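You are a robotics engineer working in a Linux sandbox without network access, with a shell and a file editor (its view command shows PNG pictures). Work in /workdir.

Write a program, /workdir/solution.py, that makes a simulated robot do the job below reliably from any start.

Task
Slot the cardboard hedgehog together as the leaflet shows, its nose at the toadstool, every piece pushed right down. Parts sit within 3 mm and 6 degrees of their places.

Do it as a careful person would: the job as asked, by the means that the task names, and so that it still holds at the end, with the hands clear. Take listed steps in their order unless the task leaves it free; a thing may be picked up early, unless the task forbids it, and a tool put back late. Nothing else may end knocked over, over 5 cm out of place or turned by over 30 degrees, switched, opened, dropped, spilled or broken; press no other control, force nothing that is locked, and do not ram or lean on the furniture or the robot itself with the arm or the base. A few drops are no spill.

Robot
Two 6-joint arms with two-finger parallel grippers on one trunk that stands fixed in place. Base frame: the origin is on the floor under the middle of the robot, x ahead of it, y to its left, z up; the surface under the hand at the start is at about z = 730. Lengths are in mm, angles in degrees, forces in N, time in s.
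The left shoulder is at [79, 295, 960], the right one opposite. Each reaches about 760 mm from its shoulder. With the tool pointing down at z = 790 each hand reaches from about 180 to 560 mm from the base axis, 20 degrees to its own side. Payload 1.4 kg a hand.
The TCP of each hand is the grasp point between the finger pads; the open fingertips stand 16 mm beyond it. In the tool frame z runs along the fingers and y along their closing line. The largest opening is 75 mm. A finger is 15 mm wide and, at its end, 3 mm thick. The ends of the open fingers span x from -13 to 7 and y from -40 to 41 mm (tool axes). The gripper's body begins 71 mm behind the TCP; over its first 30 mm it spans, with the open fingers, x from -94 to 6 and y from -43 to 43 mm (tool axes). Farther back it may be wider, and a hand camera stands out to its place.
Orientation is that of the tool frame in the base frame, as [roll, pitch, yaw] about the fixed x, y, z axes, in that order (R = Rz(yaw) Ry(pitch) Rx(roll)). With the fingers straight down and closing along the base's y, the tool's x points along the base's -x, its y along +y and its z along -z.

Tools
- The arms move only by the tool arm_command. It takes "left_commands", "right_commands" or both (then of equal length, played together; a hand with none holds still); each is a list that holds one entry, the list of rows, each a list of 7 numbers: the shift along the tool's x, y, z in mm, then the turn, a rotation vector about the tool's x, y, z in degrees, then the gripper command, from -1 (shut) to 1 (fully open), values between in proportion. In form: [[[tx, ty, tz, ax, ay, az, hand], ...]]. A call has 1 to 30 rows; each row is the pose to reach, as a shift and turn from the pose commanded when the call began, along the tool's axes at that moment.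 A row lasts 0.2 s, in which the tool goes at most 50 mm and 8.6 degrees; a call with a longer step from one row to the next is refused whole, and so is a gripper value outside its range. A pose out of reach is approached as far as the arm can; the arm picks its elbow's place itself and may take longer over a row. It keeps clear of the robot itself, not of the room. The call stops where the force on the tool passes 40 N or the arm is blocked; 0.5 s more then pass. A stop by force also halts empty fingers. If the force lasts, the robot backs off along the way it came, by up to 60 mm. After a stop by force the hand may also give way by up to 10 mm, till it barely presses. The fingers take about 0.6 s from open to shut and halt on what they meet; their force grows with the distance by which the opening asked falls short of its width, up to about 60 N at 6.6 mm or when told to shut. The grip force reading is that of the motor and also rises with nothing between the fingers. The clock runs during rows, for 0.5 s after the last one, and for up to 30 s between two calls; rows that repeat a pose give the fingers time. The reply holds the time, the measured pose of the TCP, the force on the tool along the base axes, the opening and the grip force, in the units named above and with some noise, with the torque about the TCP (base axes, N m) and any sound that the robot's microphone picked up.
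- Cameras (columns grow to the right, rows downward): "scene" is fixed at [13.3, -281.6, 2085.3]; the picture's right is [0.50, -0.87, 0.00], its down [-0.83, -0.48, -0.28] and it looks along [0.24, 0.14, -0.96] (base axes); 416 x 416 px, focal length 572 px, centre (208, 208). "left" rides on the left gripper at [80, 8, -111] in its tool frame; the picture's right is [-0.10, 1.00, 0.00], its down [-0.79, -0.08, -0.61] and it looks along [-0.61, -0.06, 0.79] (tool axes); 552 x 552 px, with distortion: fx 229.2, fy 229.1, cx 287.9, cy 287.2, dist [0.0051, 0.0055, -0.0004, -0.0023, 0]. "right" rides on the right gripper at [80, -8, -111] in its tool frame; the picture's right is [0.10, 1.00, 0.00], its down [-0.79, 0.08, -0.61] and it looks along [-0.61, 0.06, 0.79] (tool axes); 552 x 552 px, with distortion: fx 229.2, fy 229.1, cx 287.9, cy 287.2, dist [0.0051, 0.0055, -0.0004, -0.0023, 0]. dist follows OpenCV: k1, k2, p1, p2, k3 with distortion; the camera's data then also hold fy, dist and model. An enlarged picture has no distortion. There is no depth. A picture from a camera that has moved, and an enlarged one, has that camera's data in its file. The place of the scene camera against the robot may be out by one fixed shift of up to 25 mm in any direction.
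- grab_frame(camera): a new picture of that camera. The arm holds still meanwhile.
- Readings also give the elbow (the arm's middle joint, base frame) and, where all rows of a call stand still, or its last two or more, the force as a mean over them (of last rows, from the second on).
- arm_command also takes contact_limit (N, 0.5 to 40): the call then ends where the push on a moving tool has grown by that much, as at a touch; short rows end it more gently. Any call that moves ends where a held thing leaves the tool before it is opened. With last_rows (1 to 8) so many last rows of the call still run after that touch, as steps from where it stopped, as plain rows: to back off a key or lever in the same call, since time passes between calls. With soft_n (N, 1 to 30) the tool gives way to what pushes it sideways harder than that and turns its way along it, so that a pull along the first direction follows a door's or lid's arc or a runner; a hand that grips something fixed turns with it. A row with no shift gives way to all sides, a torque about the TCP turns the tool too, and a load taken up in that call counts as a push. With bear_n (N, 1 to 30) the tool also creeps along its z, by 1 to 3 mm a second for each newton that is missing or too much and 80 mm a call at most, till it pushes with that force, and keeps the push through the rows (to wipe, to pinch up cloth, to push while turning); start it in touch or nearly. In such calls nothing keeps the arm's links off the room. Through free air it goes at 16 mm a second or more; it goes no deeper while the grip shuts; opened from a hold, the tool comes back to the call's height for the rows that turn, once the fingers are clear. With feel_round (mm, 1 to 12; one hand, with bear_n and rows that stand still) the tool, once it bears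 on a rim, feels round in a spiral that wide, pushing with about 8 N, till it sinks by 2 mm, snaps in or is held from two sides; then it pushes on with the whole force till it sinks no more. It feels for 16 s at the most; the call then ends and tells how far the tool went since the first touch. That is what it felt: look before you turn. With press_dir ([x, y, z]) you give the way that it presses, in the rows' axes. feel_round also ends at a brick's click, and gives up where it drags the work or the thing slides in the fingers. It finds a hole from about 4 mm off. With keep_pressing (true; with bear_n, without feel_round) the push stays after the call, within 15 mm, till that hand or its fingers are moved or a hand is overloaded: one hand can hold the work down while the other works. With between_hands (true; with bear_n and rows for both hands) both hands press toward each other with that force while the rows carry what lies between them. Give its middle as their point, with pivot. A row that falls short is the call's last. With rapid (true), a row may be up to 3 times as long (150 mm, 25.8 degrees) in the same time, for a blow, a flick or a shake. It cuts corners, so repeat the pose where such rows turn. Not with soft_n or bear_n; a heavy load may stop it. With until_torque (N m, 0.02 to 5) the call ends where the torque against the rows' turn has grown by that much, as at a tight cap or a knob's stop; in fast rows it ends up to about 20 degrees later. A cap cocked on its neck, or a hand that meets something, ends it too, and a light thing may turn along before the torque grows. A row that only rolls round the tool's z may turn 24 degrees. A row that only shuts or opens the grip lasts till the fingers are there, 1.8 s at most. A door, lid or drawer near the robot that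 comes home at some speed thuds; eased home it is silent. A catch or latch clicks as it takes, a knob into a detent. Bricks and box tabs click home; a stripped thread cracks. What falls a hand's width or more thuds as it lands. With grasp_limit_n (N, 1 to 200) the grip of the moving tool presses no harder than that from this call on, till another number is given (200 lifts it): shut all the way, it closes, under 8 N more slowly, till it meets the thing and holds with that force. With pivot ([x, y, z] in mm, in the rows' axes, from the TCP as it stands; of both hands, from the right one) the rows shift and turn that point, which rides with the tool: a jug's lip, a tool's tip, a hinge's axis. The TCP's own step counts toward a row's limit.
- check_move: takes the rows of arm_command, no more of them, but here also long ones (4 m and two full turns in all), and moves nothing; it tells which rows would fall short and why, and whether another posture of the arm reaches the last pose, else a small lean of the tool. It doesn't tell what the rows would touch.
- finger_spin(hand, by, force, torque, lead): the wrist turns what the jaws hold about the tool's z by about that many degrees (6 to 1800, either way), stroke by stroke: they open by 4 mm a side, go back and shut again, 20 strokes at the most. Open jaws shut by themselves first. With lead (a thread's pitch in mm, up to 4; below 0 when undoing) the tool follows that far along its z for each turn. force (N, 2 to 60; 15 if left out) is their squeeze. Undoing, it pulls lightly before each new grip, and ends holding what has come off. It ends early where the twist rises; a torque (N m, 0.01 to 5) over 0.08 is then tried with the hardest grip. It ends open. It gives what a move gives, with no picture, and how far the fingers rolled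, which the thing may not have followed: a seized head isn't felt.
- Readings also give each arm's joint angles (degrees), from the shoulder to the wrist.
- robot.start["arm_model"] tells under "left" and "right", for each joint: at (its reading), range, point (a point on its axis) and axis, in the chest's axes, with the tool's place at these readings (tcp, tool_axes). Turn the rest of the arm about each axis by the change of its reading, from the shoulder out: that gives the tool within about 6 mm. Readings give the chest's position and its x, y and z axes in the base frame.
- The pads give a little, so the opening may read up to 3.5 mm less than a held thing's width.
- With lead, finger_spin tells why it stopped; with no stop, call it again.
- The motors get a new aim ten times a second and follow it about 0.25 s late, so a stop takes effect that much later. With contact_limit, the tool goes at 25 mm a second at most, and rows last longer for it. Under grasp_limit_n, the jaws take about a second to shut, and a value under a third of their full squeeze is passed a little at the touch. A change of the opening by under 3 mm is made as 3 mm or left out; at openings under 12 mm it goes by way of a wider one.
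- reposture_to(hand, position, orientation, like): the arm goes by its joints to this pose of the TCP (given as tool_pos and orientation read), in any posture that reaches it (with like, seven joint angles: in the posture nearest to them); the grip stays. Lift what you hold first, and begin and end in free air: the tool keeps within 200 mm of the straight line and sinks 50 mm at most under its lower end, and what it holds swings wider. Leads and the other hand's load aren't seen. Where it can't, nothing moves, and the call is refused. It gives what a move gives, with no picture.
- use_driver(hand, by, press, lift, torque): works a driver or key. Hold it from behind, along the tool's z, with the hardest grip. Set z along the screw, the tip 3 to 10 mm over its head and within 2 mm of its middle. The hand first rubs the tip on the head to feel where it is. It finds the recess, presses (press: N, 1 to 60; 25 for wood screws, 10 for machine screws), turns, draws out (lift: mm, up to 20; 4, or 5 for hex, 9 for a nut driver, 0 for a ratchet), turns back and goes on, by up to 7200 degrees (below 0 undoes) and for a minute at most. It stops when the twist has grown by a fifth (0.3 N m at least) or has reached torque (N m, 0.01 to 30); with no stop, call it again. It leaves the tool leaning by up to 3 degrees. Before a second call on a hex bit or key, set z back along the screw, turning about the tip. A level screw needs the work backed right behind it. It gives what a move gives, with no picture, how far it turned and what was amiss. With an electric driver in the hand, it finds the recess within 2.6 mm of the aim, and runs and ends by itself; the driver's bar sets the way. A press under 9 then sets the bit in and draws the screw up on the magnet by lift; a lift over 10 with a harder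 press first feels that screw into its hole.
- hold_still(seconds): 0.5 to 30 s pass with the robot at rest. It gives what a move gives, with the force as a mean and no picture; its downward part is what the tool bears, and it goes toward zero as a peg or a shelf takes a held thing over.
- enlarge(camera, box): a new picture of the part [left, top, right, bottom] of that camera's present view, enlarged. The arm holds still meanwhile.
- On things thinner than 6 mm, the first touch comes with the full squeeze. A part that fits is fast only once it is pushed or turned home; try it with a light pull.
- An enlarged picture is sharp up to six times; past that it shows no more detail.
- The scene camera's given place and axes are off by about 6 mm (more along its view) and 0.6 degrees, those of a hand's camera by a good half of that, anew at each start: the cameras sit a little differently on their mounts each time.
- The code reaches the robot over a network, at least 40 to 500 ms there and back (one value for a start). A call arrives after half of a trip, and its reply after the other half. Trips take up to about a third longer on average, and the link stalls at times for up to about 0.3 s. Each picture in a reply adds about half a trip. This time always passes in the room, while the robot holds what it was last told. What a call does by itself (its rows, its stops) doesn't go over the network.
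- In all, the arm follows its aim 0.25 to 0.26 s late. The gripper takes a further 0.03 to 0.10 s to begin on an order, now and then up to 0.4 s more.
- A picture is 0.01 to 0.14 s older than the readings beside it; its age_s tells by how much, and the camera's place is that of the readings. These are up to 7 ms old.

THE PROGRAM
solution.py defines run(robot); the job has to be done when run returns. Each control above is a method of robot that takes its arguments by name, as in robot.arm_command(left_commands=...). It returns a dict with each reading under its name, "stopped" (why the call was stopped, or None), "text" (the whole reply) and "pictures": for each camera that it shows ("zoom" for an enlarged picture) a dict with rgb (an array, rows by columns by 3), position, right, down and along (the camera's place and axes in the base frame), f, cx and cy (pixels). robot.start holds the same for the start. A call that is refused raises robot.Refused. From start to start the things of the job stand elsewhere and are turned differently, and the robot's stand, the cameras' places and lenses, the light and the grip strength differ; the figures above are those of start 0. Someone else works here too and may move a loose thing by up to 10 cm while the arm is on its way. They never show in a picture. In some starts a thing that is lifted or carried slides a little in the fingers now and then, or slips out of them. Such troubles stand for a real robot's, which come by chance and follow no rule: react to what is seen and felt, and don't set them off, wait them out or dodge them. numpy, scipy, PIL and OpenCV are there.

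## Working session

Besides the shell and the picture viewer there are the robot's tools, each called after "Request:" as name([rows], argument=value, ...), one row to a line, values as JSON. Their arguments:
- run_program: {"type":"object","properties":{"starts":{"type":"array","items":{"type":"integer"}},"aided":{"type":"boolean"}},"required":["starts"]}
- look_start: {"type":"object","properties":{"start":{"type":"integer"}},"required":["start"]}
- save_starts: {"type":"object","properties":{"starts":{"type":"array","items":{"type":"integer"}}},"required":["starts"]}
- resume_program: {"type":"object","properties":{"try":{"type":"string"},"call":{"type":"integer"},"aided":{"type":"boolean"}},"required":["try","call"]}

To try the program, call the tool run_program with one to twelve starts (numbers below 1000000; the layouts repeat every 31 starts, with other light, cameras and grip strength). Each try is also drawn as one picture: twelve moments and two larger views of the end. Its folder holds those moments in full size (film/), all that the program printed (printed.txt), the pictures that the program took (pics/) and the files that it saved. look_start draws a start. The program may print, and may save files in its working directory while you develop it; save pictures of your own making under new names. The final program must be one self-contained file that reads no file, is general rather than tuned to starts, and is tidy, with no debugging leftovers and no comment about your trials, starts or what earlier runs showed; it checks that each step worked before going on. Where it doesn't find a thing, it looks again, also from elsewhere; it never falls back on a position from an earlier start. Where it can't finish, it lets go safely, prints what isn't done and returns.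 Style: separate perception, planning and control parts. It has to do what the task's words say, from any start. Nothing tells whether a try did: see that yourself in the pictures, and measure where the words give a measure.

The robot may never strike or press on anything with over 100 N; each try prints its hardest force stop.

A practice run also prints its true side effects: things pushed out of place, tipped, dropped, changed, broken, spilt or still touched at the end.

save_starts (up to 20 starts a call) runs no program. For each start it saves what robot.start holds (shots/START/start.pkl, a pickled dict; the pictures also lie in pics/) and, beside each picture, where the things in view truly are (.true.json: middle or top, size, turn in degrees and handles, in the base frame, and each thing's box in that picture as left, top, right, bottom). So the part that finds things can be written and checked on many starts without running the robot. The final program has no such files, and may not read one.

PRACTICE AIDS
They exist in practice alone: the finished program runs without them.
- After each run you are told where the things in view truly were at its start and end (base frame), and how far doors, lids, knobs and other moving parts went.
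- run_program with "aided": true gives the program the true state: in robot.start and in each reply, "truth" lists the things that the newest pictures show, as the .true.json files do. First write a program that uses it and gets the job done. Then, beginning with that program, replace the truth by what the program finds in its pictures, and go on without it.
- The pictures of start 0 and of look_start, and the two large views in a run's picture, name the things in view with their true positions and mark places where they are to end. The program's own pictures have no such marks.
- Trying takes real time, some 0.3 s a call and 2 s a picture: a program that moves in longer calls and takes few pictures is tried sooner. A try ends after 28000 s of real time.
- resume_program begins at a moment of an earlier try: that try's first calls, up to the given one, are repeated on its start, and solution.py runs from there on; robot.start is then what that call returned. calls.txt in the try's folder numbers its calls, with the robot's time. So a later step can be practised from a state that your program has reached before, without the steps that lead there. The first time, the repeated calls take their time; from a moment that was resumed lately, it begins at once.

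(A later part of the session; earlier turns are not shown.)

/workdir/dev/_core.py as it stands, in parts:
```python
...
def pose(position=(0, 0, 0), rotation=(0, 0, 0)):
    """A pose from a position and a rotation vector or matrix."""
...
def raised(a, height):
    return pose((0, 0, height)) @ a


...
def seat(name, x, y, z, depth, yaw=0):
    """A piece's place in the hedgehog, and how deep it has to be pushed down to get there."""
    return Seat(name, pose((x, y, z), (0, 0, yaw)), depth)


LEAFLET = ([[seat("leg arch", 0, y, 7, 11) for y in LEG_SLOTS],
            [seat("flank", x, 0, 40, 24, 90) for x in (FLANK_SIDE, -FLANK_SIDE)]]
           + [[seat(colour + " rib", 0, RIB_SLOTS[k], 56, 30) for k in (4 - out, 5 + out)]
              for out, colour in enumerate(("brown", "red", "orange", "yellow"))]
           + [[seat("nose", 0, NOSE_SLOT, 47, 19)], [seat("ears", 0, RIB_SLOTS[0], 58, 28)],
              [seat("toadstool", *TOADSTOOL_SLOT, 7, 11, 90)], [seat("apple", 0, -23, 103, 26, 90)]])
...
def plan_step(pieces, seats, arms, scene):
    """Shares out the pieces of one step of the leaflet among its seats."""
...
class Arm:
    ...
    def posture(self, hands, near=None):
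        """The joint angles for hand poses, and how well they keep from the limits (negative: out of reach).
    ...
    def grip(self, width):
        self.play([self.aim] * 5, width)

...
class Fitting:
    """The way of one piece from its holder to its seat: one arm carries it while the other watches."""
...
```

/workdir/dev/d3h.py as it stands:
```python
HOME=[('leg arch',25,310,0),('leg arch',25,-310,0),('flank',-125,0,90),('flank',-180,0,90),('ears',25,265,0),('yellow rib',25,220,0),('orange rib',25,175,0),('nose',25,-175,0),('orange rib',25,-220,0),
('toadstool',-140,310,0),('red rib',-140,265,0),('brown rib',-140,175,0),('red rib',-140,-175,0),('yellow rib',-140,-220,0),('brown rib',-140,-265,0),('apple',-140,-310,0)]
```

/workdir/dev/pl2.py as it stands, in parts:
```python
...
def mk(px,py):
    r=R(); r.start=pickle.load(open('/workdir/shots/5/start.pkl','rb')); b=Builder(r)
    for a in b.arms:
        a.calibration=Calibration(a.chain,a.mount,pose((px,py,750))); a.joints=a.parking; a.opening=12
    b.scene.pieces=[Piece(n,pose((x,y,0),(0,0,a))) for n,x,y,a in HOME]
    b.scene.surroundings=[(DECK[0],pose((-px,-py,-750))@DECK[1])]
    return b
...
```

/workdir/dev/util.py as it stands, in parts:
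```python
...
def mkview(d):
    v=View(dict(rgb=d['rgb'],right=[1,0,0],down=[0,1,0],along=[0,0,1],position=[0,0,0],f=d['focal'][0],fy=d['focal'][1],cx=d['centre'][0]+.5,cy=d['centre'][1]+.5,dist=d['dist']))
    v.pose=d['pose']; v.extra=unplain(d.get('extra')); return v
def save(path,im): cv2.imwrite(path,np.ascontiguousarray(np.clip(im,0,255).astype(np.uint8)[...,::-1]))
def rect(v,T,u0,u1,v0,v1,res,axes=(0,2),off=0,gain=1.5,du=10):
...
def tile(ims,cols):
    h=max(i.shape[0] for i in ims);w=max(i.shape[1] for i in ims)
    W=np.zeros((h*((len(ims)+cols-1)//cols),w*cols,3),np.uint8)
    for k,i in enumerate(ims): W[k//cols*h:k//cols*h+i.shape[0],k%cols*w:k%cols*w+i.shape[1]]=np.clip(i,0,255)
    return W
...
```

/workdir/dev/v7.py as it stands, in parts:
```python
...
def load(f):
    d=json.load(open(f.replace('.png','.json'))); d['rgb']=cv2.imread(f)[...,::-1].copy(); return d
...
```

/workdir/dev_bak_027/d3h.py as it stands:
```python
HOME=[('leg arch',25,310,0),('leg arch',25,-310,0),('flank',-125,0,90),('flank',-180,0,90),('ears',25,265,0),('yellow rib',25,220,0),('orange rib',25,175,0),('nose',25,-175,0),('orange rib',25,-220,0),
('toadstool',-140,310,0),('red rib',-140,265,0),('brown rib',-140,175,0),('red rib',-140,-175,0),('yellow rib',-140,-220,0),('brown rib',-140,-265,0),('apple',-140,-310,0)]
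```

```bash
cd /workdir; cat dev/pl2.py dev/ck.py; ls runs | tail -30; grep -h SITS runs/028*/log.txt | awk '{print}' | head -150
```

```text
from util import *
from d3h import HOME
import time
class R: pass
def mk(px,py):
    r=R(); r.start=pickle.load(open('/workdir/shots/5/start.pkl','rb')); b=Builder(r)
    for a in b.arms:
        a.calibration=Calibration(a.chain,a.mount,pose((px,py,750))); a.joints=a.parking; a.opening=12
    b.scene.pieces=[Piece(n,pose((x,y,0),(0,0,a))) for n,x,y,a in HOME]
    b.scene.surroundings=[(DECK[0],pose((-px,-py,-750))@DECK[1])]
    return b
if __name__=='__main__':
  for px,py in eval(sys.argv[1]):
    b=mk(px,py); row=[]; t=time.time()
    for seats in LEAFLET:
        for k in range(len(seats)):
            p=plan_step([q for q in b.scene.pieces if q.name==seats[0].name and not q.seated],seats[k:],b.arms,b.scene)[0]
            f=Fitting(b,p); J,e=p.arm.posture(np.array([p.piece.pose,raised(p.piece.pose,45),f.target,raised(f.target,p.seat.depth+16)])@p.grip)
            row.append(f'{p.piece.name[:3]}{p.arm.side[0].upper()}{np.degrees(np.arccos(-p.grip[2,2])):.0f}/{J[:,2].min():.0f}/{e.min():.0f}')
            p.piece.pose,p.piece.seated=f.target,True
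    print((px,py),*row,f'{time.time()-t:.0f}s',flush=True)
from util import *
import _core
class Tap:
    def __setstate__(s,d): s.__dict__.update(d)
def loadck(path):
    class U(pickle.Unpickler):
        def persistent_load(self,p): return (Tap if p[1]=='Tap' else getattr(_core,p[1])) if p[0]=='cls' else SHAPES[p[1]]
    return U(open(path,'rb')).load()[1]
def lastck(run): return loadck(max(glob.glob(run+'/ck_*.pkl'),key=lambda f:int(f.split('_')[-1][:-4])))
def allsightings(run):
    out={0:{},1:{}}
    for f in glob.glob(run+'/ck_*.pkl'):
        b=loadck(f)
        for k,a in enumerate(b.arms):
            for q,c in a.calibration.sightings: out[k][tuple(np.round(q/4).astype(int))]=(q,c)
    return b,[list(o.values()) for o in out.values()]
026_start11
026_start12
026_start13
026_start2
026_start20
026_start3
026_start30
026_start4
026_start7
027_start0
027_start11
027_start13
027_start20
027_start3
027_start30
028_start102
028_start103
028_start105
028_start107
028_start108
028_start109
028_start110
028_start112
028_start113
028_start123
028_start93
028_start99
029_start110
030_start110
031_start110
SITS leg arch [-0.2  0.1  0.2 -0.1 -0.  -0.1] [0.89 0.82]
SITS leg arch [-0.2 -0.   0.1 -0.1 -0.   0. ] [0.91 0.7 ]
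SITS flank [-0.5  0.3  0.6  0.   0.1  0.1] [0.64 0.67]
SITS flank [-0.5  0.2  0.3 -0.   0.  -0.1] [0.68 0.72]
SITS brown rib [-0.1 -0.1 -0.1 -0.   0.1 -0.1] [0.57 0.57]
SITS brown rib [-0.3 -0.8 -0.5  0.   0.1  0.1] [0.64 0.58]
SITS red rib [ 0.2  0.6 -0.5 -0.1 -0.1 -0.3] [0.59 0.7 ]
SITS red rib [-0.6 -0.5 -0.4 -0.   0.1  0.1] [0.75 0.69]
SITS orange rib [-0.4  0.6 -0.4 -0.1  0.1 -0.1] [0.68 0.7 ]
SITS orange rib [-0.   0.3 -0.3 -0.   0.   0.2] [0.73 0.6 ]
SITS yellow rib [ 0.1  0.1  0.3  0.  -0.  -0.1] [0.66 0.62]
SITS yellow rib [ 0.4  0.2 -0.3 -0.1  0.  -0. ] [0.84 0.59]
SITS nose [ 0.5  0.6 -0.1 -0.1  0.1  0.2] [0.78 0.73]
SITS ears [-0.3 -0.3 -0.1  0.   0.3 -0.1] [0.82 0.62]
SITS toadstool [-0.4 -0.2  0.2 -0.2  0.2 -0.6] [0.66 0.63]
SITS leg arch [ 0.   0.1  0.2 -0.  -0.   0.1] [0.87 0.85]
SITS leg arch [ 0.2 -0.2  0.1 -0.   0.  -0.1] [0.87 0.72]
SITS flank [-0.5 -0.4  0.4  0.  -0.  -0. ] [0.69 0.61]
SITS flank [-0.4 -0.4  0.5 -0.1  0.1 -0. ] [0.56 0.68]
SITS brown rib [-0.3  0.8 -0.6  0.1  0.2  0.1] [0.63 0.61]
SITS brown rib [-0.5 -0.2 -0.4 -0.   0.1  0.2] [0.62 0.57]
SITS red rib [-0.6 -0.1 -0.5  0.  -0.   0.2] [0.62 0.78]
SITS red rib [-0.2 -0.8 -0.4 -0.2  0.2  0.1] [0.73 0.77]
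SITS orange rib [-0.8 -0.2 -0.3 -0.   0.  -0.1] [0.71 0.7 ]
SITS orange rib [ 0.4 -0.3 -0.3 -0.1 -0.  -0.2] [0.73 0.7 ]
SITS yellow rib [ 0.4 -0.4  0.4  0.1 -0.2  0.3] [0.66 0.62]
SITS yellow rib [ 0.1 -0.3 -0.3 -0.1 -0.  -0.1] [0.84 0.62]
SITS nose [ 0.5  0.4 -0.1 -0.2  0.1 -0.3] [0.75 0.7 ]
SITS ears [-1.1 -0.2  0.1  0.   0.4  0.3] [0.79 0.69]
SITS toadstool [-0.4 -0.3  0.1 -0.5  0.1 -0.2] [0.74 0.63]
SITS leg arch [-0.   0.2  0.1 -0.  -0.   0. ] [0.79 0.87]
SITS leg arch [-0.3 -0.3  0.1 -0.  -0.  -0.1] [0.87 0.72]
SITS flank [ 0.2  0.1  0.1  0.  -0.2  0. ] [0.74 0.5 ]
SITS flank [-0.5  0.6  0.3  0.2  0.1 -0. ] [0.55 0.61]
SITS brown rib [-0.6 -0.3 -0.5 -0.2  0.2  0.1] [0.6  0.65]
SITS brown rib [-0.6  0.7 -0.3  0.1  0.1 -0.1] [0.64 0.41]
SITS red rib [-0.8 -0.2 -0.4 -0.1  0.1 -0. ] [0.63 0.75]
SITS red rib [-0.7 -0.8 -0.3 -0.1  0.1  0.1] [0.66 0.74]
SITS orange rib [-0.3 -0.1 -0.4 -0.   0.  -0.3] [0.7  0.75]
SITS orange rib [ 0.6 -0.3 -0.4 -0.1  0.1  0.1] [0.72 0.69]
SITS yellow rib [ 0.8 -0.1  0.3  0.  -0.1  0.2] [0.65 0.58]
SITS yellow rib [ 0.1  0.  -0.2 -0.2  0.  -0.3] [0.83 0.69]
SITS nose [ 0.2  0.4 -0.  -0.1  0.  -0. ] [0.83 0.82]
SITS ears [-0.1 -0.2  0.   0.   0.4  0.1] [0.81 0.68]
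SITS toadstool [-0.2  0.1  0.2 -0.1 -0.1  0.3] [0.63 0.56]
SITS leg arch [-0.2  0.1  0.1 -0.1  0.1 -0. ] [0.79 0.77]
SITS leg arch [-0.2 -0.3 -0.  -0.  -0.  -0.2] [0.88 0.95]
SITS flank [-0.4 -0.3  0.2 -0.1  0.1 -0.1] [0.69 0.62]
SITS flank [-0.8  0.1  0.6 -0.2  0.5 -0.1] [0.63 0.74]
SITS brown rib [-0.6 -0.  -0.4 -0.1  0.3 -0. ] [0.62 0.55]
SITS leg arch [-0.3 -0.2  0.2 -0.  -0.  -0. ] [0.87 0.82]
SITS leg arch [ 0.3 -0.1  0.2 -0.  -0.   0. ] [0.94 0.68]
SITS flank [-0.5  0.5  0.4 -0.   0.1  0. ] [0.68 0.7 ]
SITS flank [-0.3 -0.2  0.3  0.1  0.1  0.1] [0.65 0.71]
SITS leg arch [-0.2 -0.3  0.2 -0.1  0.  -0. ] [0.74 0.73]
SITS leg arch [-0.4 -0.3  0.   0.   0.  -0. ] [0.78 0.7 ]
SITS flank [-0.6  0.1  0.3 -0.   0.1  0. ] [0.7  0.69]
SITS flank [-0.3  0.   0.2  0.1  0.1  0.1] [0.63 0.65]
SITS brown rib [-0.2 -0.1 -0.1 -0.1  0.1  0. ] [0.6  0.57]
SITS brown rib [-0.3 -0.9 -0.5 -0.  -0.   0.1] [0.56 0.54]
SITS red rib [-0.7  0.1 -0.3 -0.1  0.1  0.2] [0.52 0.63]
SITS red rib [-0.6  0.1 -0.6 -0.   0.   0.1] [0.68 0.69]
SITS orange rib [-0.5 -0.5 -0.3 -0.3  0.1 -0. ] [0.82 0.6 ]
SITS orange rib [-0.3 -0.2 -0.4 -0.   0.1  0.2] [0.72 0.67]
SITS yellow rib [ 0.2  0.   0.2  0.1 -0.1 -0.1] [0.73 0.56]
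SITS yellow rib [-0.2 -0.2 -0.5 -0.   0.  -0.1] [0.82 0.63]
SITS nose [-0.   0.6 -0.2 -0.1 -0.  -0.6] [0.77 0.85]
SITS ears [ 0.5 -0.1  0.6 -0.1 -0.1 -0.2] [0.83 0.54]
SITS toadstool [-0.4 -0.2  0.  -0.3  0.2 -0.2] [0.52 0.68]
SITS leg arch [-0.1  0.   0.1 -0.1  0.   0.1] [0.74 0.73]
SITS leg arch [-0.4 -0.3  0.  -0.  -0.  -0. ] [0.88 0.71]
SITS leg arch [-0.2  0.2  0.1 -0.   0.   0.1] [0.74 0.73]
SITS leg arch [-0.3 -0.2  0.1 -0.  -0.   0.2] [0.94 0.69]
SITS flank [-0.4  0.1  0.3 -0.   0.1  0.2] [0.75 0.6 ]
SITS flank [-0.2  0.2  0.7  0.   0.6  0. ] [0.61 0.48]
SITS brown rib [-0.2  0.3 -0.8  0.1  0.2  0.1] [0.73 0.51]
SITS brown rib [-0.7 -0.5 -0.3 -0.  -0.   0.2] [0.67 0.54]
SITS red rib [-0.4 -0.1 -1.2  0.1  0.3  0.2] [0.77 0.63]
SITS red rib [-0.1 -0.6 -0.2  0.  -0.1  0.2] [0.74 0.66]
SITS orange rib [-0.2  0.8 -0.5 -0.   0.1 -0.1] [0.72 0.76]
SITS orange rib [ 0.6 -0.2 -0.2 -0.   0.   0.1] [0.74 0.65]
SITS yellow rib [ 0.3  0.3 -0.  -0.  -0.1 -0. ] [0.7  0.69]
SITS yellow rib [ 0.4 -0.1 -0.2 -0.1 -0.   0.1] [0.89 0.61]
SITS nose [ 0.7  0.8 -0.2 -0.1  0.1  0.3] [0.83 0.8 ]
SITS ears [ 0.1 -0.5  0.1 -0.   0.4  0. ] [0.83 0.52]
SITS toadstool [-0.1  0.   0.1 -0.2  0.2  0. ] [0.73 0.93]
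SITS leg arch [-0.3  0.2  0.2 -0.1  0.1  0. ] [0.73 0.74]
SITS leg arch [-0.  -0.3  0.1 -0.1 -0.1 -0.1] [0.88 0.68]
SITS flank [-0.5 -0.2  0.4 -0.1  0.1 -0. ] [0.6  0.68]
SITS flank [-0.5 -0.4  0.6 -0.1  0.6 -0.1] [0.61 0.62]
SITS leg arch [-0.1  0.2  0.2 -0.   0.  -0.1] [0.86 0.85]
SITS leg arch [ 0.2 -0.4  0.  -0.  -0.  -0.1] [0.87 0.71]
SITS flank [-0.3 -0.   0.9  0.1  0.  -0. ] [0.69 0.66]
SITS flank [-0.6 -0.8  0.8  0.1  0.   0. ] [0.75 0.63]
SITS brown rib [ 0.2  0.7 -0.2  0.  -0.1 -0.3] [0.61 0.54]
SITS leg arch [-0.3  0.1  0.2 -0.  -0.  -0.1] [0.87 0.82]
SITS leg arch [ 0.2 -0.3  0.2  0.   0.   0. ] [0.86 0.75]
SITS flank [-0.5  0.1  0.2  0.  -0.  -0.1] [0.64 0.69]
SITS flank [-0.7  0.8  0.5 -0.   0.2 -0. ] [0.57 0.68]
SITS leg arch [ 0.1  0.1  0.1  0.  -0.  -0.1] [0.83 0.7 ]
SITS leg arch [ 0.3 -0.3  0.2 -0.  -0.  -0. ] [0.87 0.69]
SITS flank [-0.6 -0.   0.3 -0.   0.3  0. ] [0.75 0.71]
SITS flank [-0.6 -0.2  0.7 -0.1  0.6  0.2] [0.65 0.63]
```

```bash
cd /workdir; cat dev/util.py; cat > dev/pl3.py <<'EOF'
from pl2 import *
for (px,py),nm in (((425,-100),'toadstool'),((425,50),'apple'),((475,50),'apple'),((425,-100),'red rib'),((525,0),'nose')):
    b=mk(px,py)
    for seats in LEAFLET:
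        for k in range(len(seats)):
            p=plan_step([q for q in b.scene.pieces if q.name==seats[0].name and not q.seated],seats[k:],b.arms,b.scene)[0]
            f=Fitting(b,p)
            if p.piece.name==nm:
                H=np.array([p.piece.pose,raised(p.piece.pose,35),raised(p.piece.pose,45),f.target,raised(f.target,p.seat.depth+16)])@p.grip
                J,e=p.arm.posture(H)
                print((px,py),nm,p.arm.side,round(p.score,1),p.piece.pose[:3,3],p.grip[:3,2].round(2)); print(np.c_[J,e].round(0))
            p.piece.pose,p.piece.seated=f.target,True
print(b.arms[0].limits)
EOF
cd dev; python3 pl3.py
```

```text
import glob, pickle, sys, os, json
import numpy as np, cv2
np.set_printoptions(suppress=True,linewidth=170)
src=''.join(open(f).read() for f in sorted(glob.glob('/workdir/dev/c[0-9]_*.py')))
open('/workdir/dev/_core.py','w').write(src)
sys.path.insert(0,'/workdir/dev')
from _core import *
def unplain(o):
    if isinstance(o,(tuple,list)):
        if len(o)==3 and isinstance(o[0],str) and o[0]=='slab': return Slab(o[1],o[2])
        return [unplain(v) for v in o]
    return o
def LOG(*a): pass
import _core; _core.LOG=LOG
def mkview(d):
    v=View(dict(rgb=d['rgb'],right=[1,0,0],down=[0,1,0],along=[0,0,1],position=[0,0,0],f=d['focal'][0],fy=d['focal'][1],cx=d['centre'][0]+.5,cy=d['centre'][1]+.5,dist=d['dist']))
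    v.pose=d['pose']; v.extra=unplain(d.get('extra')); return v
def save(path,im): cv2.imwrite(path,np.ascontiguousarray(np.clip(im,0,255).astype(np.uint8)[...,::-1]))
def rect(v,T,u0,u1,v0,v1,res,axes=(0,2),off=0,gain=1.5,du=10):
    a,b=np.meshgrid(u0+(np.arange(int((u1-u0)/res))+.5)*res,v1-(np.arange(int((v1-v0)/res))+.5)*res)
    X=np.full(a.shape+(3,),float(off)); X[...,axes[0]]=a; X[...,axes[1]]=b
    px,ok=v.project(carry(T,X)); px[~ok]=-10
    im=cv2.remap(v.rgb,px.astype(np.float32),None,cv2.INTER_CUBIC)
    im=np.ascontiguousarray((255*np.clip(im/255,0,1)**(1/gain)).astype(np.uint8))
    if du:
      for u in range(-400,400,du):
        x=int(round((u-u0)/res-.5))
        if 0<=x<im.shape[1]: im[::4,x]=(0,255,255); cv2.putText(im,str(u),(x+2,10),0,0.33,(255,255,255))
        y=int(round((v1-u)/res-.5))
        if 0<=y<im.shape[0]: im[y,::4]=(0,255,255); cv2.putText(im,str(u),(0,y-2),0,0.33,(255,255,255))
    return im
def tile(ims,cols):
    h=max(i.shape[0] for i in ims);w=max(i.shape[1] for i in ims)
    W=np.zeros((h*((len(ims)+cols-1)//cols),w*cols,3),np.uint8)
    for k,i in enumerate(ims): W[k//cols*h:k//cols*h+i.shape[0],k%cols*w:k%cols*w+i.shape[1]]=np.clip(i,0,255)
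    return W
def lastrun(k=1): return sorted(glob.glob('/workdir/runs/*/'))[-k]
def draw(v,slab,T,scale=1,gamma=.6,seen=None,r=None):
    im=cv2.resize((255*(v.rgb/255)**gamma).astype(np.uint8),None,fx=scale,fy=scale,interpolation=cv2.INTER_CUBIC)
    P=lambda q:tuple((((q+.5)*scale-.5)*16).round().astype(int))
    for (p,d),col in zip(piece_edges(slab,carry(inverse(T),v.pose[:3,3]),1.5),((0,255,255),(255,0,255))):
        for q in v.project(carry(T,p))[0]:
            if np.abs(q).max()<3000: cv2.circle(im,P(q),8,col,-1,cv2.LINE_AA,4)
    if seen:
        k=0
        for s in seen:
            rr=r[k:k+len(s[1])];k+=len(s[1])
            if s[0] is v:
                for q,e in zip(s[2],rr): cv2.circle(im,P(q),12,(255,255,0) if abs(e)<2 else (255,0,0),-1,cv2.LINE_AA,4)
    return im
(425, -100) toadstool left -8.0 [-140.  310.    0.] [-0.34  0.   -0.94]
[[ 15.  35. 109.  56.  85.  14.  26.]
 [ 15.  30. 107.  62.  85.  14.  24.]
 [ 15.  29. 106.  64.  85.  14.  22.]
 [ 29.  34. 109.  29.  71. 116. -12.]
 [ 29.  30. 107.  34.  71. 116. -12.]]
(425, 50) apple right 0.5 [-140. -310.    0.] [ 0.17  0.   -0.98]
[[ 10.   4. 142.  24.  92.  10.  31.]
 [ 10.  -2. 138.  34.  92.  10.  35.]
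 [ 10.  -3. 137.  36.  92.  10.  34.]
 [ 43.  57.  36.  81.  83. -47.   4.]
 [ 43.  63.  22.  86.  83. -47.  -5.]]
(475, 50) apple right 5.4 [-140. -310.    0.] [ 0.5   0.   -0.87]
[[ 10.   0. 151.  -1.  95.   9.  22.]
 [ 10.  -7. 146.  11.  95.   9.  27.]
 [ 10.  -8. 145.  14.  95.   9.  28.]
 [ 34.  51.  47.  64.  65. -52.   8.]
 [ 34.  56.  29.  77.  65. -52.   2.]]
(425, -100) red rib right 7.6 [-140.  265.    0.] [ 0.26  0.   -0.97]
[[ 65.  62.  47.  64. 104.  64.   8.]
 [ 65.  61.  40.  72. 104.  64.   6.]
 [ 65.  62.  38.  74. 104.  64.   5.]
 [ 31.  31.  90.  47.  98.  30.  20.]
 [ 31.  28.  82.  56.  98.  30.  18.]]
(425, -100) red rib right 22.3 [-140. -175.    0.] [ 0.17  0.   -0.98]
[[  6.   3. 142.  25.  91.   6.  31.]
 [  6.  -2. 137.  35.  91.   6.  35.]
 [  6.  -3. 136.  38.  91.   6.  34.]
 [ 21.  30.  92.  49.  94.  20.  21.]
 [ 21.  27.  84.  59.  94.  20.  19.]]
(525, 0) nose right 6.4 [  25. -175.    0.] [ 0.77  0.   -0.64]
[[ 18.  39. 115. -22. 104.  12.  28.]
 [ 18.  33. 114. -16. 104.  12.  28.]
 [ 18.  32. 113. -14. 104.  12.  27.]
 [ 50.  66.  47.  30. 126.  37.   8.]
 [ 50.  64.  42.  36. 126.  37.   6.]]
[[-146.  171.]
 [ -86.  116.]
 [  22.  173.]
 [ -86.   86.]
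 [   4.  176.]
 [-116.  116.]]
```

```bash
cd /workdir; for r in 026_start12 026_start30 027_start0 027_start30 027_start11; do echo == $r; cat runs/$r/printed.txt | tail -5; grep -E "=====|STOPPED|RETRY|MISHAP" runs/$r/log.txt | tail -6; done; cd dev; python3 pl2.py "[(475,-150),(425,-50),(475,0)]"
```

```text
== 026_start12
===== yellow rib left 21.9 [ 6.  0. 33.] [ 0.57  0.   -0.82]
===== yellow rib right 21.9 [ 4.  0. 32.] [ 0.42  0.   -0.91]
===== nose left 18.0 [ 6.  0. 22.] [ 0.71  0.   -0.71]
===== ears left 19.1 [-13.   0.  34.] [ 0.42  0.   -0.91]
===== toadstool left 20.7 [ 4.  0. 38.] [ 0.5   0.   -0.87]
===== apple right 20.0 [ 3.  0. 45.] [ 0.57  0.   -0.82]
== 026_start30
===== yellow rib left 22.0 [ 4.  0. 32.] [ 0.42  0.   -0.91]
===== yellow rib right 21.8 [ 6.  0. 33.] [ 0.17  0.   -0.98]
===== nose left 18.0 [ 6.  0. 22.] [ 0.71  0.   -0.71]
===== ears left 19.2 [-13.   0.  34.] [ 0.42  0.   -0.91]
===== toadstool left 20.1 [-2.  0. 37.] [-0.26  0.   -0.97]
===== apple right 20.2 [ 4.  0. 45.] [ 0.5   0.   -0.87]
== 027_start0
== 027_start30
== 027_start11
(475, -150) legL45/65/13 legR15/74/15 flaR15/72/15 flaR10/78/17 broR15/77/16 broR15/76/16 redR25/67/13 redR10/72/15 oraR35/71/15 oraR10/74/16 yelL50/70/15 yelR10/76/16 nosR45/101/24 earL45/74/16 toaL25/73/15 appR20/75/13 13s
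(425, -50) legL20/77/16 legR10/89/20 flaR15/75/16 flaR10/77/17 broR15/65/13 broR10/71/15 redL15/47/7 redR10/77/16 oraL30/79/17 oraR10/82/18 yelL25/78/17 yelR5/78/17 nosR45/84/19 earL15/75/16 toaL20/109/2 appR10/60/9 12s
(475, 0) legL20/74/15 legR20/79/17 flaL45/72/15 flaR30/73/15 broL30/63/12 broR25/71/15 redL25/66/13 redR25/75/16 oraL30/79/17 oraR20/72/15 yelL25/75/16 yelR25/84/19 nosR45/52/9 earL25/86/19 toaL25/98/23 appR30/49/8 11s
```

View /workdir/start0/pics/000_scene.png

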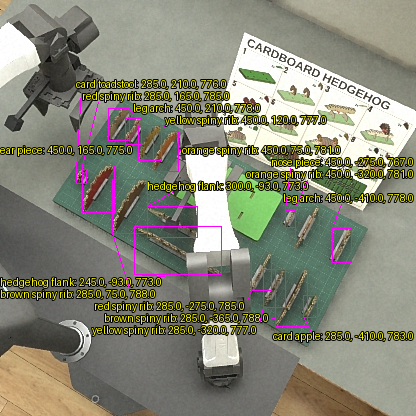

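```bash
cd /workdir; ls runs/028_start102 runs/028_start102/film | head -60; ls runs/028_start102/pics | wc -l; ls runs/028_start102/pics | tail -30; cat shots/0/pics/*left*.true.json | head -c 1500
```

```text
runs/028_start102:
calls.txt
ck_0.pkl
ck_1.pkl
ck_10.pkl
ck_11.pkl
ck_12.pkl
ck_13.pkl
ck_14.pkl
ck_15.pkl
ck_2.pkl
ck_3.pkl
ck_4.pkl
ck_5.pkl
ck_6.pkl
ck_7.pkl
ck_8.pkl
ck_9.pkl
film
film.png
log.txt
out.pkl
pics
printed.txt
solution.py

runs/028_start102/film:
00_0s.png
01_51s.png
02_103s.png
03_167s.png
04_236s.png
05_370s.png
06_508s.png
07_742s.png
08_866s.png
09_1065s.png
10_1250s.png
11_1500s.png
760
872_left.json
872_left.png
874_left.json
874_left.png
876_left.json
876_left.png
879_right.json
879_right.png
880_zoom.json
880_zoom.png
882_right.json
882_right.png
885_right.json
885_right.png
889_left.json
889_left.png
891_left.json
891_left.png
893_left.json
893_left.png
895_left.json
895_left.png
898_left.json
898_left.png
900_left.json
900_left.png
904_right.json
904_right.png
906_right.json
906_right.png
{"time_s": 0.0, "things": [{"name": "leg arch", "centre": [450.0, 210.0, 778.0], "size": [5.0, 88.0, 57.0], "yaw": -90.0, "tilt": 0, "foot_top_z": [750.0, 807.0], "box": [280, 238, 286, 286]}, {"name": "leg arch", "centre": [450.0, -410.0, 778.0], "size": [5.0, 88.0, 57.0], "yaw": -90.0, "tilt": 0, "foot_top_z": [750.0, 807.0]}, {"name": "hedgehog flank", "centre": [300.0, -93.0, 773.0], "size": [254.0, 5.0, 46.0], "yaw": -90.0, "tilt": 0, "foot_top_z": [750.0, 796.0], "box": [-4, 170, 156, 190]}, {"name": "hedgehog flank", "centre": [245.0, -93.0, 773.0], "size": [254.0, 5.0, 46.0], "yaw": -90.0, "tilt": 0, "foot_top_z": [750.0, 796.0], "box": [-6, 123, 139, 141]}, {"name": "yellow spiny rib", "centre": [450.0, 120.0, 777.0], "size": [5.0, 100.0, 53.0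], "yaw": -90.0, "tilt": 0, "foot_top_z": [750.0, 803.0], "box": [226, 235, 242, 287]}, {"name": "orange spiny rib", "centre": [450.0, 75.0, 781.0], "size": [5.0, 116.0, 61.0], "yaw": -90.0, "tilt": 0, "foot_top_z": [750.0, 811.0], "box": [197, 231, 217, 290]}, {"name": "red spiny rib", "centre": [285.0, 165.0, 785.0], "size": [5.0, 132.0, 69.0], "yaw": -90.0, "tilt": 0, "foot_top_z": [750.0, 819.0], "box": [230, 98, 253, 207]}, {"name": "brown spiny rib", "centre": [285.0, 75.0, 788.0], "size": [5.0, 148.0, 77.0], "yaw": -90.0, "tilt": 0, "foot_top_z": [750.0, 827.0], "box": [148, 93, 200, 215]}, {"name": "brown spiny rib", "centre": [285.0, -365.0, 788.0], "size": [5.0, 148.0, 77.0], "yaw": -90.0, "tilt": 0, "foot_top_z": [750
```

```bash
cd /workdir/dev; cat > hv.py <<'EOF'
from util import *
O=pickle.load(open('/workdir/runs/028_start102/out.pkl','rb'))
ks=[k for k in O if k.startswith('ov')]
print(len(O),ks)
from d3h import HOME
vs=[mkview(O[k]) for k in ks[10:20]]
ims=[]
for n,x,y,a in HOME:
    if n=='flank' and x<-150: continue
    v=min(vs,key=lambda v:np.linalg.norm(v.pose[:2,3]-(x-60,y)))
    im=rect(v,pose((x,y,0)),-60,60,-25,25,0.3,axes=(0,1),off=13,du=0) if n!='flank' else rect(v,pose((x,y,0),(0,0,90)),-120,120,-50,50,0.6,axes=(0,1),off=13,du=0)
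    cv2.putText(im,f'{n} {x} {y}',(2,12),0,0.45,(255,255,255)); ims.append(im)
save('/workdir/pics/hv.png',tile(ims,3))
EOF
python3 hv.py
```

```text
190 ['ov_000', 'ov_001', 'ov_002', 'ov_003', 'ov_004', 'ov_005', 'ov_006', 'ov_007', 'ov_008', 'ov_009', 'ov_069', 'ov_070', 'ov_071', 'ov_072', 'ov_073', 'ov_074', 'ov_075', 'ov_076', 'ov_077', 'ov_078', 'ov_122', 'ov_123', 'ov_124', 'ov_125', 'ov_126', 'ov_127', 'ov_128', 'ov_129', 'ov_130', 'ov_131', 'ov_145', 'ov_146', 'ov_147', 'ov_148', 'ov_149', 'ov_150', 'ov_151', 'ov_152', 'ov_153', 'ov_154', 'ov_167', 'ov_168', 'ov_169', 'ov_170', 'ov_171', 'ov_172', 'ov_173', 'ov_174', 'ov_175', 'ov_176']
```

View /workdir/pics/hv.png

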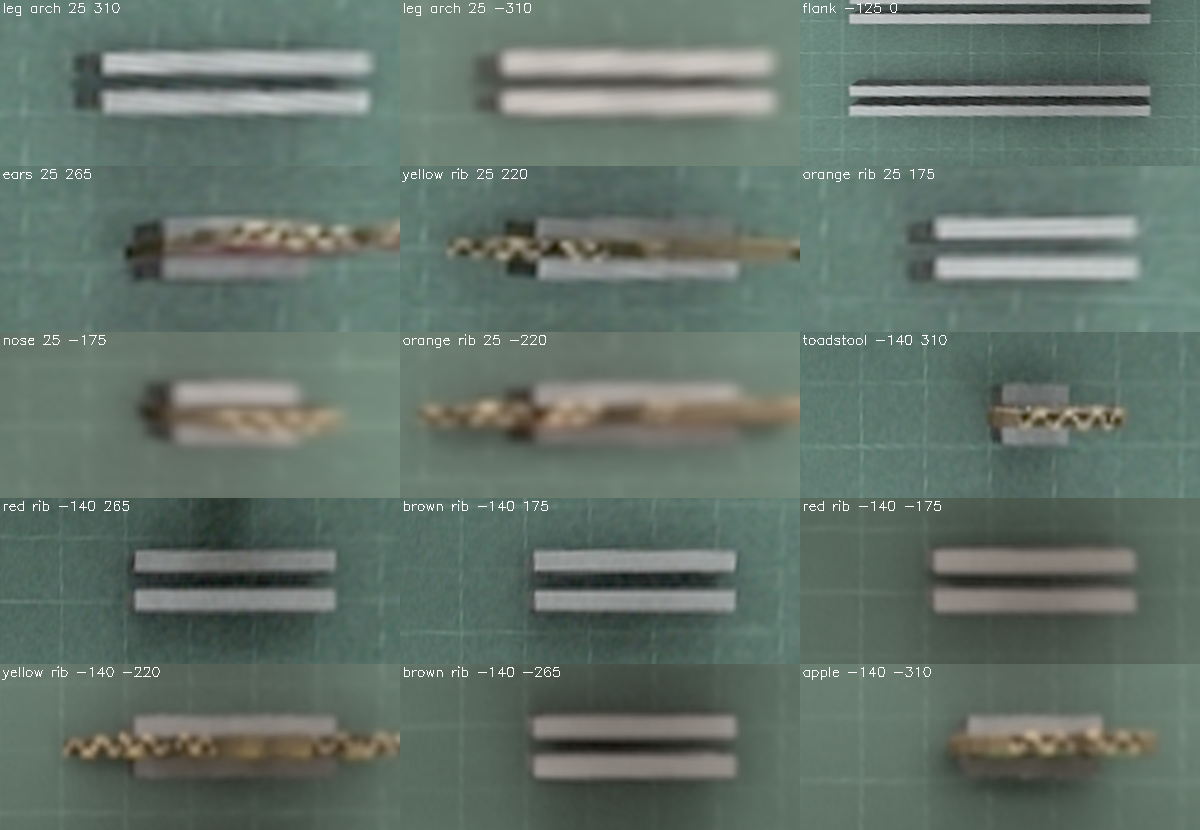

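```bash
cd /workdir; grep -n -B22 -A16 -m1 STOPPED runs/028_start102/log.txt | cut -c1-190; echo; grep -n -B14 -A3 "missed the nose" runs/028_start109/log.txt | cut -c1-220
```

```text
321-  glided [ 0.  0. 27.] [-0.5  1.1 28.2  0.2  0.2  0.2] [1.6, -0.3, 0.0]
322-  glided [ 0.   0.  20.8] [-0.5 -0.1 22.2  0.1  0.1  0.1] [1.4, 0.4, 0.3]
323-  glided [ 0.   0.  14.5] [ 0.6  1.  13.9 -0.1 -0.2 -0.1] [6.8, -6.3, 0.7]
324-  glided [0.  0.  8.2] [ 0.4  0.   8.3  0.  -0.1 -0.2] [-1.8, 0.2, -1.3]
325-  glided [0. 0. 2.] [-0.3 -0.1  2.   0.1  0.   0.2] [0.4, -0.8, -0.1]
326-  steered [ 1.  -0.2 -1.4 -0.1 -0.3 -0. ] [1.5, -1.4, 5.8]
327-left look [ 0.3  0.6  0.8 -0.2 -0.1  0. ] doubt 3.4 1.3 109 254 1.0 0.92 [10.1  0.1  0. ]
328-  at [ 0.5 -0.6 -0.4  0.1 -0.2  0. ] [1.5, -1.4, 5.8]
329-  steered [ 0.4 -0.2  0.5  0.2  0.1 -0.1] [0.8, -0.1, 1.3]
330-right look [-0.3 -0.2 -0.2  0.  -0.  -0. ] doubt 3.0 0.2 91 182 1.0 0.88 [10.   0.2  0. ]
331-left look [ 0.6 -0.9 -0.1  0.4  0.2  0.1] doubt 3.6 1.2 107 313 1.0 0.89 [10.1  0.2  0. ]
332-measure orange rib [ 0.4 -0.6 -0.4  0.1 -0.1 -0.1] [0.68 0.7 ] []
333-SITS orange rib [-0.4  0.6 -0.4 -0.1  0.1 -0.1] [0.68 0.7 ]
334-CK 9 call 372
335-===== orange rib right 22.4 [-1.  0. 40.] [-0.17  0.   -0.98]
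336-post left [-65.  52. 283.] [ 0.34 -0.59 -0.73] [ 38.  12.  85.  41.  75. -18.]
337-left look [ 0.1  0.7 -0.6 -0.   0.2 -0.3] doubt 6.4 1.8 56 38 1.0 0.88 [10.1  0.2  0. ]
338-right look [ 0.2 -0.7 -0.6  0.3  0.   0.1] doubt 6.1 1.2 65 467 1.0 0.87 [10.1  0.2 -0. ]
339-measure orange rib [-0.4 -0.3  0.1  0.1 -0.2 -0.8] [0.67] [([-0.4, -3.4, 0.2], [0.23]), ([-0.4, 2.9, 0.0], [0.22]), ([2.1, -7.2, 0.0], [0.17]), ([0.8, 4.2, 0.1], [0.62])]
340-right look [-0.3 -0.1  0.1  0.   0.1  0. ] doubt 3.4 0.8 54 397 1.0 0.9 [10.1  0.2 -0. ]
341-right look [ 0.3  0.3 -0.  -0.1 -0.   0. ] doubt 3.1 0.4 52 400 1.0 0.88 [10.2  0.2 -0. ]
342-took [ 0.1 -0.2 -0.4  0.   0.  -0.3] 4.4 [0.8, -0.1, 0.9]
343:STOPPED stopped in row 9 (right hand): the held thing left the tool; the commanded pose is now the measured one [ 0.1 -0.4 -0.3  0.2  0.1  0.1]
344-MISHAP the right arm was stopped
345-left look [-0.6 -0.3 -0.3  0.1 -0.3  0.3] doubt 6.5 1.0 117 487 1.0 0.8 [10.   0.2  0. ]
346-left look [-0.1  1.5 -1.   0.2  0.  -0.2] doubt 4.8 1.9 128 579 1.0 0.83 [10.   0.2  0. ]
347-left look [ 0.5 -1.2  1.7 -0.2 -0.1  0.1] doubt 4.9 2.8 126 542 1.0 0.83 [10.   0.2  0. ]
348-left look [ 0.6  0.3  0.6 -0.2  0.   0.1] doubt 4.0 0.9 130 529 1.0 0.79 [10.1  0.2  0. ]
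349-left look [ 0.3 -0.1  0.1 -0.2 -0.1 -0.1] doubt 4.1 1.4 133 390 1.0 0.86 [10.1  0.3  0. ]
350-right look [-0.7 -0.7  0.3 -0.2  0.  -0. ] doubt 5.8 1.9 122 446 1.0 0.76 [ 9.8  0.3 -0. ]
351-right look [-0.1 -0.4 -0.8 -0.1 -0.1 -0. ] doubt 4.5 1.0 130 496 1.0 0.74 [9.7 0.3 0. ]
352-right look [-0.4  0.7  0.6  0.1 -0.2  0. ] doubt 4.8 1.5 133 476 1.0 0.75 [9.7 0.3 0. ]
353-right look [ 1.1 -1.  -0.   0.2  0.1 -0.2] doubt 4.0 1.0 137 470 1.0 0.7 [9.8 0.2 0. ]
354-right look [-0.3  1.3 -0.1  0.  -0.1  0.1] doubt 4.0 1.7 115 303 1.0 0.75 [9.7 0.  0. ]
355-survey 10 7 [('apple', [-140, -310, -180]), ('yellow rib', [-140, -220, -180]), ('orange rib', [24, -220, -179]), ('nose', [24, -174, -2]), ('yellow rib', [26, 222, 177]), ('ears', [25, 
356-===== orange rib right 22.4 [-1.  0. 40.] [-0.17  0.   -0.98]
357-post left [-65.  51. 284.] [ 0.34 -0.59 -0.73] [ 38.  12.  85.  41.  76. -18.]
358-left look [-0.7  0.1 -2.   0.5 -0.3  0.1] doubt 6.1 3.8 56 39 1.0 0.89 [9.9 0.  0. ]
359-right look [ 0.  -0.2 -0.2  0.   0.2 -0. ] doubt 4.7 1.0 63 470 1.0 0.87 [10.   0.1  0. ]

448-  glided [ 0.   0.  14.5] [-0.1 -0.5 16.2 -0.   0.2  0.1] [0.0, -0.1, 1.0]
449-  glided [0.  0.  8.2] [-0.7  0.7  8.6  0.3  0.1 -0.3] [-0.3, -0.3, -0.5]
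450-  glided [0. 0. 2.] [-0.   0.6  2.6  0.2 -0.  -0.2] [-0.2, 0.0, 1.4]
451-right look [ 0.   0.6  0.1 -0.1  0.   0.1] doubt 3.4 0.5 75 533 1.0 0.9 [10.1  0.6 -0. ]
452-  at [ 0.   0.1  2.7  0.2 -0.1 -0.2] [-0.2, 0.0, 1.4]
453-left look [ 0.1 -0.4  0.7 -0.  -0.  -0. ] doubt 3.0 0.9 20 188 1.0 0.96 [10.1  0.4 -0. ]
454-right look [-0.1 -0.5 -0.6  0.1 -0.  -0. ] doubt 3.4 0.6 104 607 1.0 0.89 [10.1  0.6 -0. ]
455-measure yellow rib [ 0.2  0.2 -0.5  0.  -0.  -0.1] [0.82 0.63] []
456-SITS yellow rib [-0.2 -0.2 -0.5 -0.   0.  -0.1] [0.82 0.63]
457-CK 12 call 521
458-===== nose left 21.9 [-3.  0. 21.] [-0.34  0.   -0.94]
459-left look [-0.2 -0.  -0.6 -0.2  0.   0.2] doubt 6.8 0.8 99 594 1.0 0.73 [ 9.9  0.5 -0. ]
460-measure nose [ 4.4  5.6  0.1  2.  -0.  -2.3] [0.79] [([2.4, -0.5, 0.0], [0.69]), ([1.5, -0.6, 0.0], [0.72]), ([3.9, -5.4, 0.1], [0.77]), ([4.2, 6.8, -0.0], [0.56])]
461-left look [ 0.4  0.5  0.   0.  -0.1  0. ] doubt 3.5 1.3 80 494 1.0 0.68 [ 9.7  0.4 -0. ]
462:MISHAP the fingers missed the nose
463-left look [-0.3 -0.2 -0.7  0.1  0.1 -0.1] doubt 5.6 1.2 112 420 1.0 0.77 [ 9.6  0.2 -0.1]
464-left look [-0.7  0.3 -1.  -0.  -0.  -0. ] doubt 4.4 1.1 121 495 1.0 0.7 [ 9.6  0.3 -0. ]
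465-left look [ 0.2 -1.2  0.9 -0.   0.   0.1] doubt 4.7 1.3 116 467 1.0 0.77 [ 9.7  0.4 -0.1]
```

```bash
cd /workdir; grep -H "STOPPED" runs/02[3-9]*/log.txt | cut -c1-170; python3 - <<'EOF'
import glob,re
import numpy as np
for f in sorted(glob.glob('runs/028*/log.txt')):
    L=open(f).read().split('\n')
    for i,l in enumerate(L):
        m=re.match(r'measure ([a-z ]+) \[([^\]]*)\] \[([^\]]*)\] (.*)',l)
        if m and len(m[3].split())==1:
            d=np.array(m[2].split(),float)
            if abs(d[1])>2 or abs(d[0])>2 or float(m[3])<0.5 or abs(d[3])>1.5 or abs(d[5])>2.5:
                nxt=[x for x in L[i+1:i+5] if x.startswith(('took','MISH'))]
                print(f[9:17],l[8:190],'|',nxt[0][:45] if nxt else '')
EOF
```

```text
runs/028_start102/log.txt:STOPPED stopped in row 9 (right hand): the held thing left the tool; the commanded pose is now the measured one [ 0.1 -0.4 -0.3  0.2  0.1  0.1]
runs/028_start110/log.txt:STOPPED stopped in row 4 (right hand): the force on the tool passed its limit at 40 N (the readings are from after the stop); the commanded pose
runs/028_start110/log.txt:STOPPED stopped in row 6 (right hand): the force on the tool passed its limit at 40 N (the readings are from after the stop); the commanded pose
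runs/029_start110/log.txt:STOPPED stopped in row 4 (right hand): the force on the tool passed its limit at 40 N (the readings are from after the stop); the commanded pose
runs/029_start110/log.txt:STOPPED stopped in row 6 (right hand): the force on the tool passed its limit at 40 N (the readings are from after the stop); the commanded pose
start102 leg arch [ 0.6  3.1 -0.1 -0.1 -0.2  3.2] [0.89] [([0.7, 0.7, 0.0], [0.13]), ([6.2, -2.3, 0.1], [0.48]), ([6.3, -2.3, 0.1], [0.48]), ([0.5, 5.8, 0.1], [0.36])] | took [ 0.6 -0.4 -1.  -0.2 -0.1  0.2] 4.0 [-0.
start102 flank [ 0.   4.9 -0.  -0.2 -0.  -0. ] [0.55] [([-1.2, -0.4, -0.1], [0.25]), ([-0.8, 0.2, 0.1], [0.38]), ([0.0, -6.2, 0.0], [0.35])] | took [ 0.9  0.4  0.5 -0.2 -0.2  0.3] 4.2 [-0.
start102 yellow rib [ 0.1  2.2  0.1  0.1 -0.1  2.5] [0.78] [([0.4, -2.6, 0.0], [0.25]), ([1.4, -1.9, 0.2], [0.29]), ([2.8, 5.3, -0.0], [0.18])] | took [ 1.2 -0.2 -1.3 -0.2 -0.2 -0. ] 4.4 [-1.
start102 ears [-0.6  2.4 -0.1  0.   0.   3.7] [0.84] [([-0.2, -0.2, 0.0], [0.41]), ([1.9, -1.7, 0.2], [0.35]), ([4.7, -6.9, 0.0], [0.26]), ([-3.2, 5.5, 0.1], [0.13])] | took [ 0.6 -0.4 -2.2 -0.  -0.1  0. ] 4.4 [0.0
start103 leg arch [ 0.5  3.3 -0.2 -0.1 -0.1  3.2] [0.87] [([0.5, -0.9, 0.0], [0.21]), ([-1.5, -3.1, 0.1], [0.55]), ([-0.0, -6.0, -0.0], [0.0])] | took [ 0.2  0.1 -0.8  0.1  0.1  0.3] 3.8 [1.3
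start103 flank [ 0.3  5.1 -0.1 -0.1  0.   0. ] [0.52] [([-0.3, 0.0, -0.1], [0.32]), ([-0.6, 0.4, -0.3], [0.47]), ([-4.2, -6.0, -0.1], [0.37])] | took [ 2.4 -0.1  0.3 -0.3 -0.4  0. ] 4.2 [0.4
start103 flank [ 0.1  4.8  0.1 -0.3  0.   0. ] [0.7] [([-3.9, -0.5, -0.3], [0.63]), ([-3.9, -0.5, -0.3], [0.63]), ([0.6, -6.3, 0.0], [0.36])] | took [ 0.1  0.2 -0.3  0.   0.  -0. ] 4.2 [-1.
start103 ears [-0.6  2.7 -0.2  0.   0.   3.7] [0.74] [([-0.2, 0.4, 0.0], [0.34]), ([1.0, -3.1, 0.1], [0.42]), ([2.9, -6.0, -0.0], [0.26]), ([-2.8, 5.4, 0.0], [0.14])] | took [ 0.4 -0.3 -0.1 -0.1 -0.3  0. ] 4.5 [1.8
start103 apple [ 1.8 -0.1 -0.   0.   0.  -2.8] [0.85] [([3.2, -3.4, 0.0], [0.33]), ([-2.5, -8.0, 0.1], [0.43]), ([0.8, 2.4, 0.2], [0.62])] | took [-0.1 -0.2  0.   0.2  0.2  0.2] 4.5 [-0.
start105 leg arch [ 0.4  3.1 -0.2 -0.2 -0.2  3. ] [0.88] [([1.4, -2.4, -0.1], [0.14]), ([7.6, -2.1, 0.1], [0.35]), ([6.1, -1.2, 0.2], [0.25]), ([0.4, 5.5, 0.1], [0.19])] | took [-0.4  0.2 -0.4 -0.1 -0.1  0. ] 3.9 [-2.
start105 flank [-0.4  5.   0.1 -0.4  0.3  0.1] [0.5] [([0.1, -2.1, -0.2], [0.15]), ([1.3, 1.1, 0.1], [0.4]), ([1.3, 1.2, 0.1], [0.4])] | took [ 0.   0.  -1.2  0.1 -0.1  0.1] 4.2 [0.5
start105 flank [-0.4  5.1  0.5 -0.1  0.4  0.2] [0.5] [([-0.8, 0.3, 0.1], [0.11]), ([0.6, 0.9, 0.1], [0.42]), ([0.8, 0.9, 0.1], [0.35])] | took [ 0.4 -0.1 -1.3  0.1 -0.2  0.1] 4.2 [0.3
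start107 leg arch [ 1.4  3.2  0.2 -0.1  0.2  2.9] [0.84] [([0.7, 0.7, 0.0], [0.15]), ([2.8, -1.6, -0.0], [0.41]), ([2.8, -1.6, -0.0], [0.41])] | took [ 0.5  0.1 -1.   0.1 -0.2 -0.1] 4.1 [0.1
start107 flank [ 0.1  4.   0.1 -1.3  0.  -0. ] [0.64] [([-5.0, -0.2, -0.5], [0.57]), ([-2.1, -0.3, -0.4], [0.56]), ([-0.1, -6.6, 0.0], [0.36])] | took [ 0.2  0.6 -0.1  0.1  0.1 -0. ] 4.1 [-0.
start107 flank [ 0.3 -1.   0.1 -1.9 -0.  -0.1] [0.69] [([0.0, -3.0, 0.0], [0.0]), ([-0.0, 3.0, 0.0], [0.0]), ([-3.6, -4.9, -0.1], [0.45]), ([-0.0, 6.0, 0.0], [0.0])] | took [-0.5  0.9 -0.7 -0.   0.4 -0. ] 4.1 [-0.
start107 brown rib [-0.5  3.   0.3 -0.2  0.3 -2.3] [0.63] [([0.1, 0.5, 0.0], [0.25]), ([4.2, -1.5, -0.0], [0.36]), ([4.5, -1.6, -0.0], [0.36]), ([-0.4, 5.2, 0.0], [0.16])] | took [-1.1  0.3 -1.8  0.2 -0.  -0.1] 4.5 [0.0
start108 leg arch [ 0.6  3.5 -0.2 -0.1 -0.2  3. ] [0.89] [([0.0, 0.0, 0.0], [0.0]), ([5.5, -2.4, -0.0], [0.5]), ([0.3, -4.7, -0.0], [0.17])] | took [-0.1  0.2 -1.  -0.2 -0.3  0.2] 4.0 [0.0
start108 flank [ 0.   4.6  0.1 -0.4 -0.  -0.1] [0.63] [([-1.2, -0.0, -0.1], [0.27]), ([0.7, -0.3, 0.1], [0.58]), ([-2.0, -6.2, -0.0], [0.34])] | took [-0.2  0.1 -1.  -0.4 -0.2  0.2] 4.2 [-0.
start108 flank [-1.7 -2.6 -0.   1.4 -0.6  1.3] [0.57] [([1.2, -3.5, 0.1], [0.52]), ([0.5, 2.0, 0.1], [0.53]), ([-1.1, -6.7, 0.0], [0.08]), ([0.0, 6.0, 0.0], [0.0])] | took [-1.4  4.8 -0.3  1.1  0.   0. ] 4.2 [-0.
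start109 nose [ 4.4  5.6  0.1  2.  -0.  -2.3] [0.79] [([2.4, -0.5, 0.0], [0.69]), ([1.5, -0.6, 0.0], [0.72]), ([3.9, -5.4, 0.1], [0.77]), ([4.2, 6.8, -0.0], [0.56])] | MISHAP the fingers missed the nose
start109 nose [-1.4  1.   0.1  0.1  0.   2.7] [1.] [([-0.7, -3.7, 0.0], [0.44]), ([-0.1, -5.5, 0.0], [0.13]), ([1.3, 6.0, 0.1], [0.5])] | took [ 0.1  0.4 -0.1 -0.1  0.3  0. ] 4.4 [0.8
start110 flank [-0.1  5.  -0.2 -0.1  0.2  0. ] [0.56] [([-0.5, -0.0, -0.0], [0.31]), ([0.0, 0.5, 0.0], [0.37]), ([-0.2, -6.0, 0.0], [0.35])] | took [-0.2  0.3 -2.  -0.3  0.1  0.2] 4.2 [0.4
start112 ears [-0.7  2.8 -0.1  0.   0.1  4.1] [0.85] [([0.1, -1.0, 0.0], [0.29]), ([-3.9, 1.0, 0.3], [0.33]), ([-2.5, -2.3, 0.1], [0.33]), ([-0.5, 6.1, -0.0], [0.27])] | took [ 0.7  0.3 -0.2 -0.1  0.  -0. ] 4.4 [-1.
start113 leg arch [ 1.1  3.3  0.1 -0.1  0.2  3.1] [0.79] [([0.4, 1.7, 0.2], [0.25]), ([0.1, -2.3, 0.0], [0.38]), ([0.5, -1.7, 0.0], [0.21])] | took [ 0.9 -0.3 -0.7 -0.  -0.1  0.2] 4.3 [-0.
start123 leg arch [ 0.6  3.3 -0.1 -0.1 -0.1  3.1] [0.88] [([6.6, 4.9, 0.4], [0.28]), ([-1.2, -2.9, 0.2], [0.61]), ([1.1, -3.8, -0.0], [0.16]), ([0.4, 4.8, 0.0], [0.19])] | took [ 0.1 -0.2 -1.  -0.1  0.   0.3] 4.0 [-0.
start123 flank [-0.7  3.4  0.2  0.4  0.  -1.2] [0.71] [([-0.3, -1.4, -0.1], [0.08]), ([4.5, -2.0, -0.1], [0.37]), ([4.5, -2.1, -0.1], [0.37]), ([-0.5, 5.9, -0.1], [0.25])] | took [-1.1  0.2 -0.5 -0.3 -0.  -0.2] 4.0 [0.4
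start99/ leg arch [ 0.6  3.4 -0.1 -0.1 -0.2  3. ] [0.75] [([2.6, 4.2, 0.2], [0.31]), ([-1.4, -1.8, 0.1], [0.51]), ([1.2, -1.1, 0.1], [0.22])] | took [-0.2  0.4 -1.  -0.   0.1  0.3] 3.8 [1.3
start99/ leg arch [-0.6  2.9 -0.  -0.1  0.2 -3.4] [0.74] [([-0.1, -1.5, -0.1], [0.19]), ([-1.3, -2.1, 0.0], [0.29]), ([-0.9, -1.8, 0.0], [0.28])] | took [-0.8 -0.3 -1.  -0.1  0.3 -0.1] 3.8 [0.3
start99/ flank [-0.1  5.   0.1 -0.2  0.1  0. ] [0.54] [([-0.7, -0.2, -0.0], [0.24]), ([0.1, 0.6, 0.1], [0.44]), ([-0.0, -6.0, 0.0], [0.0])] | took [-0.4  0.1 -0.7 -0.   0.   0.1] 4.2 [-0.
start99/ flank [-0.1 -1.9  0.2  3.8  0.1 -1.2] [0.52] [([0.1, 2.9, 0.4], [0.5]), ([1.1, 6.5, -0.1], [0.13])] | took [-0.6  5.2 -1.8  1.2  0.2  0.3] 4.5 [-0.
```

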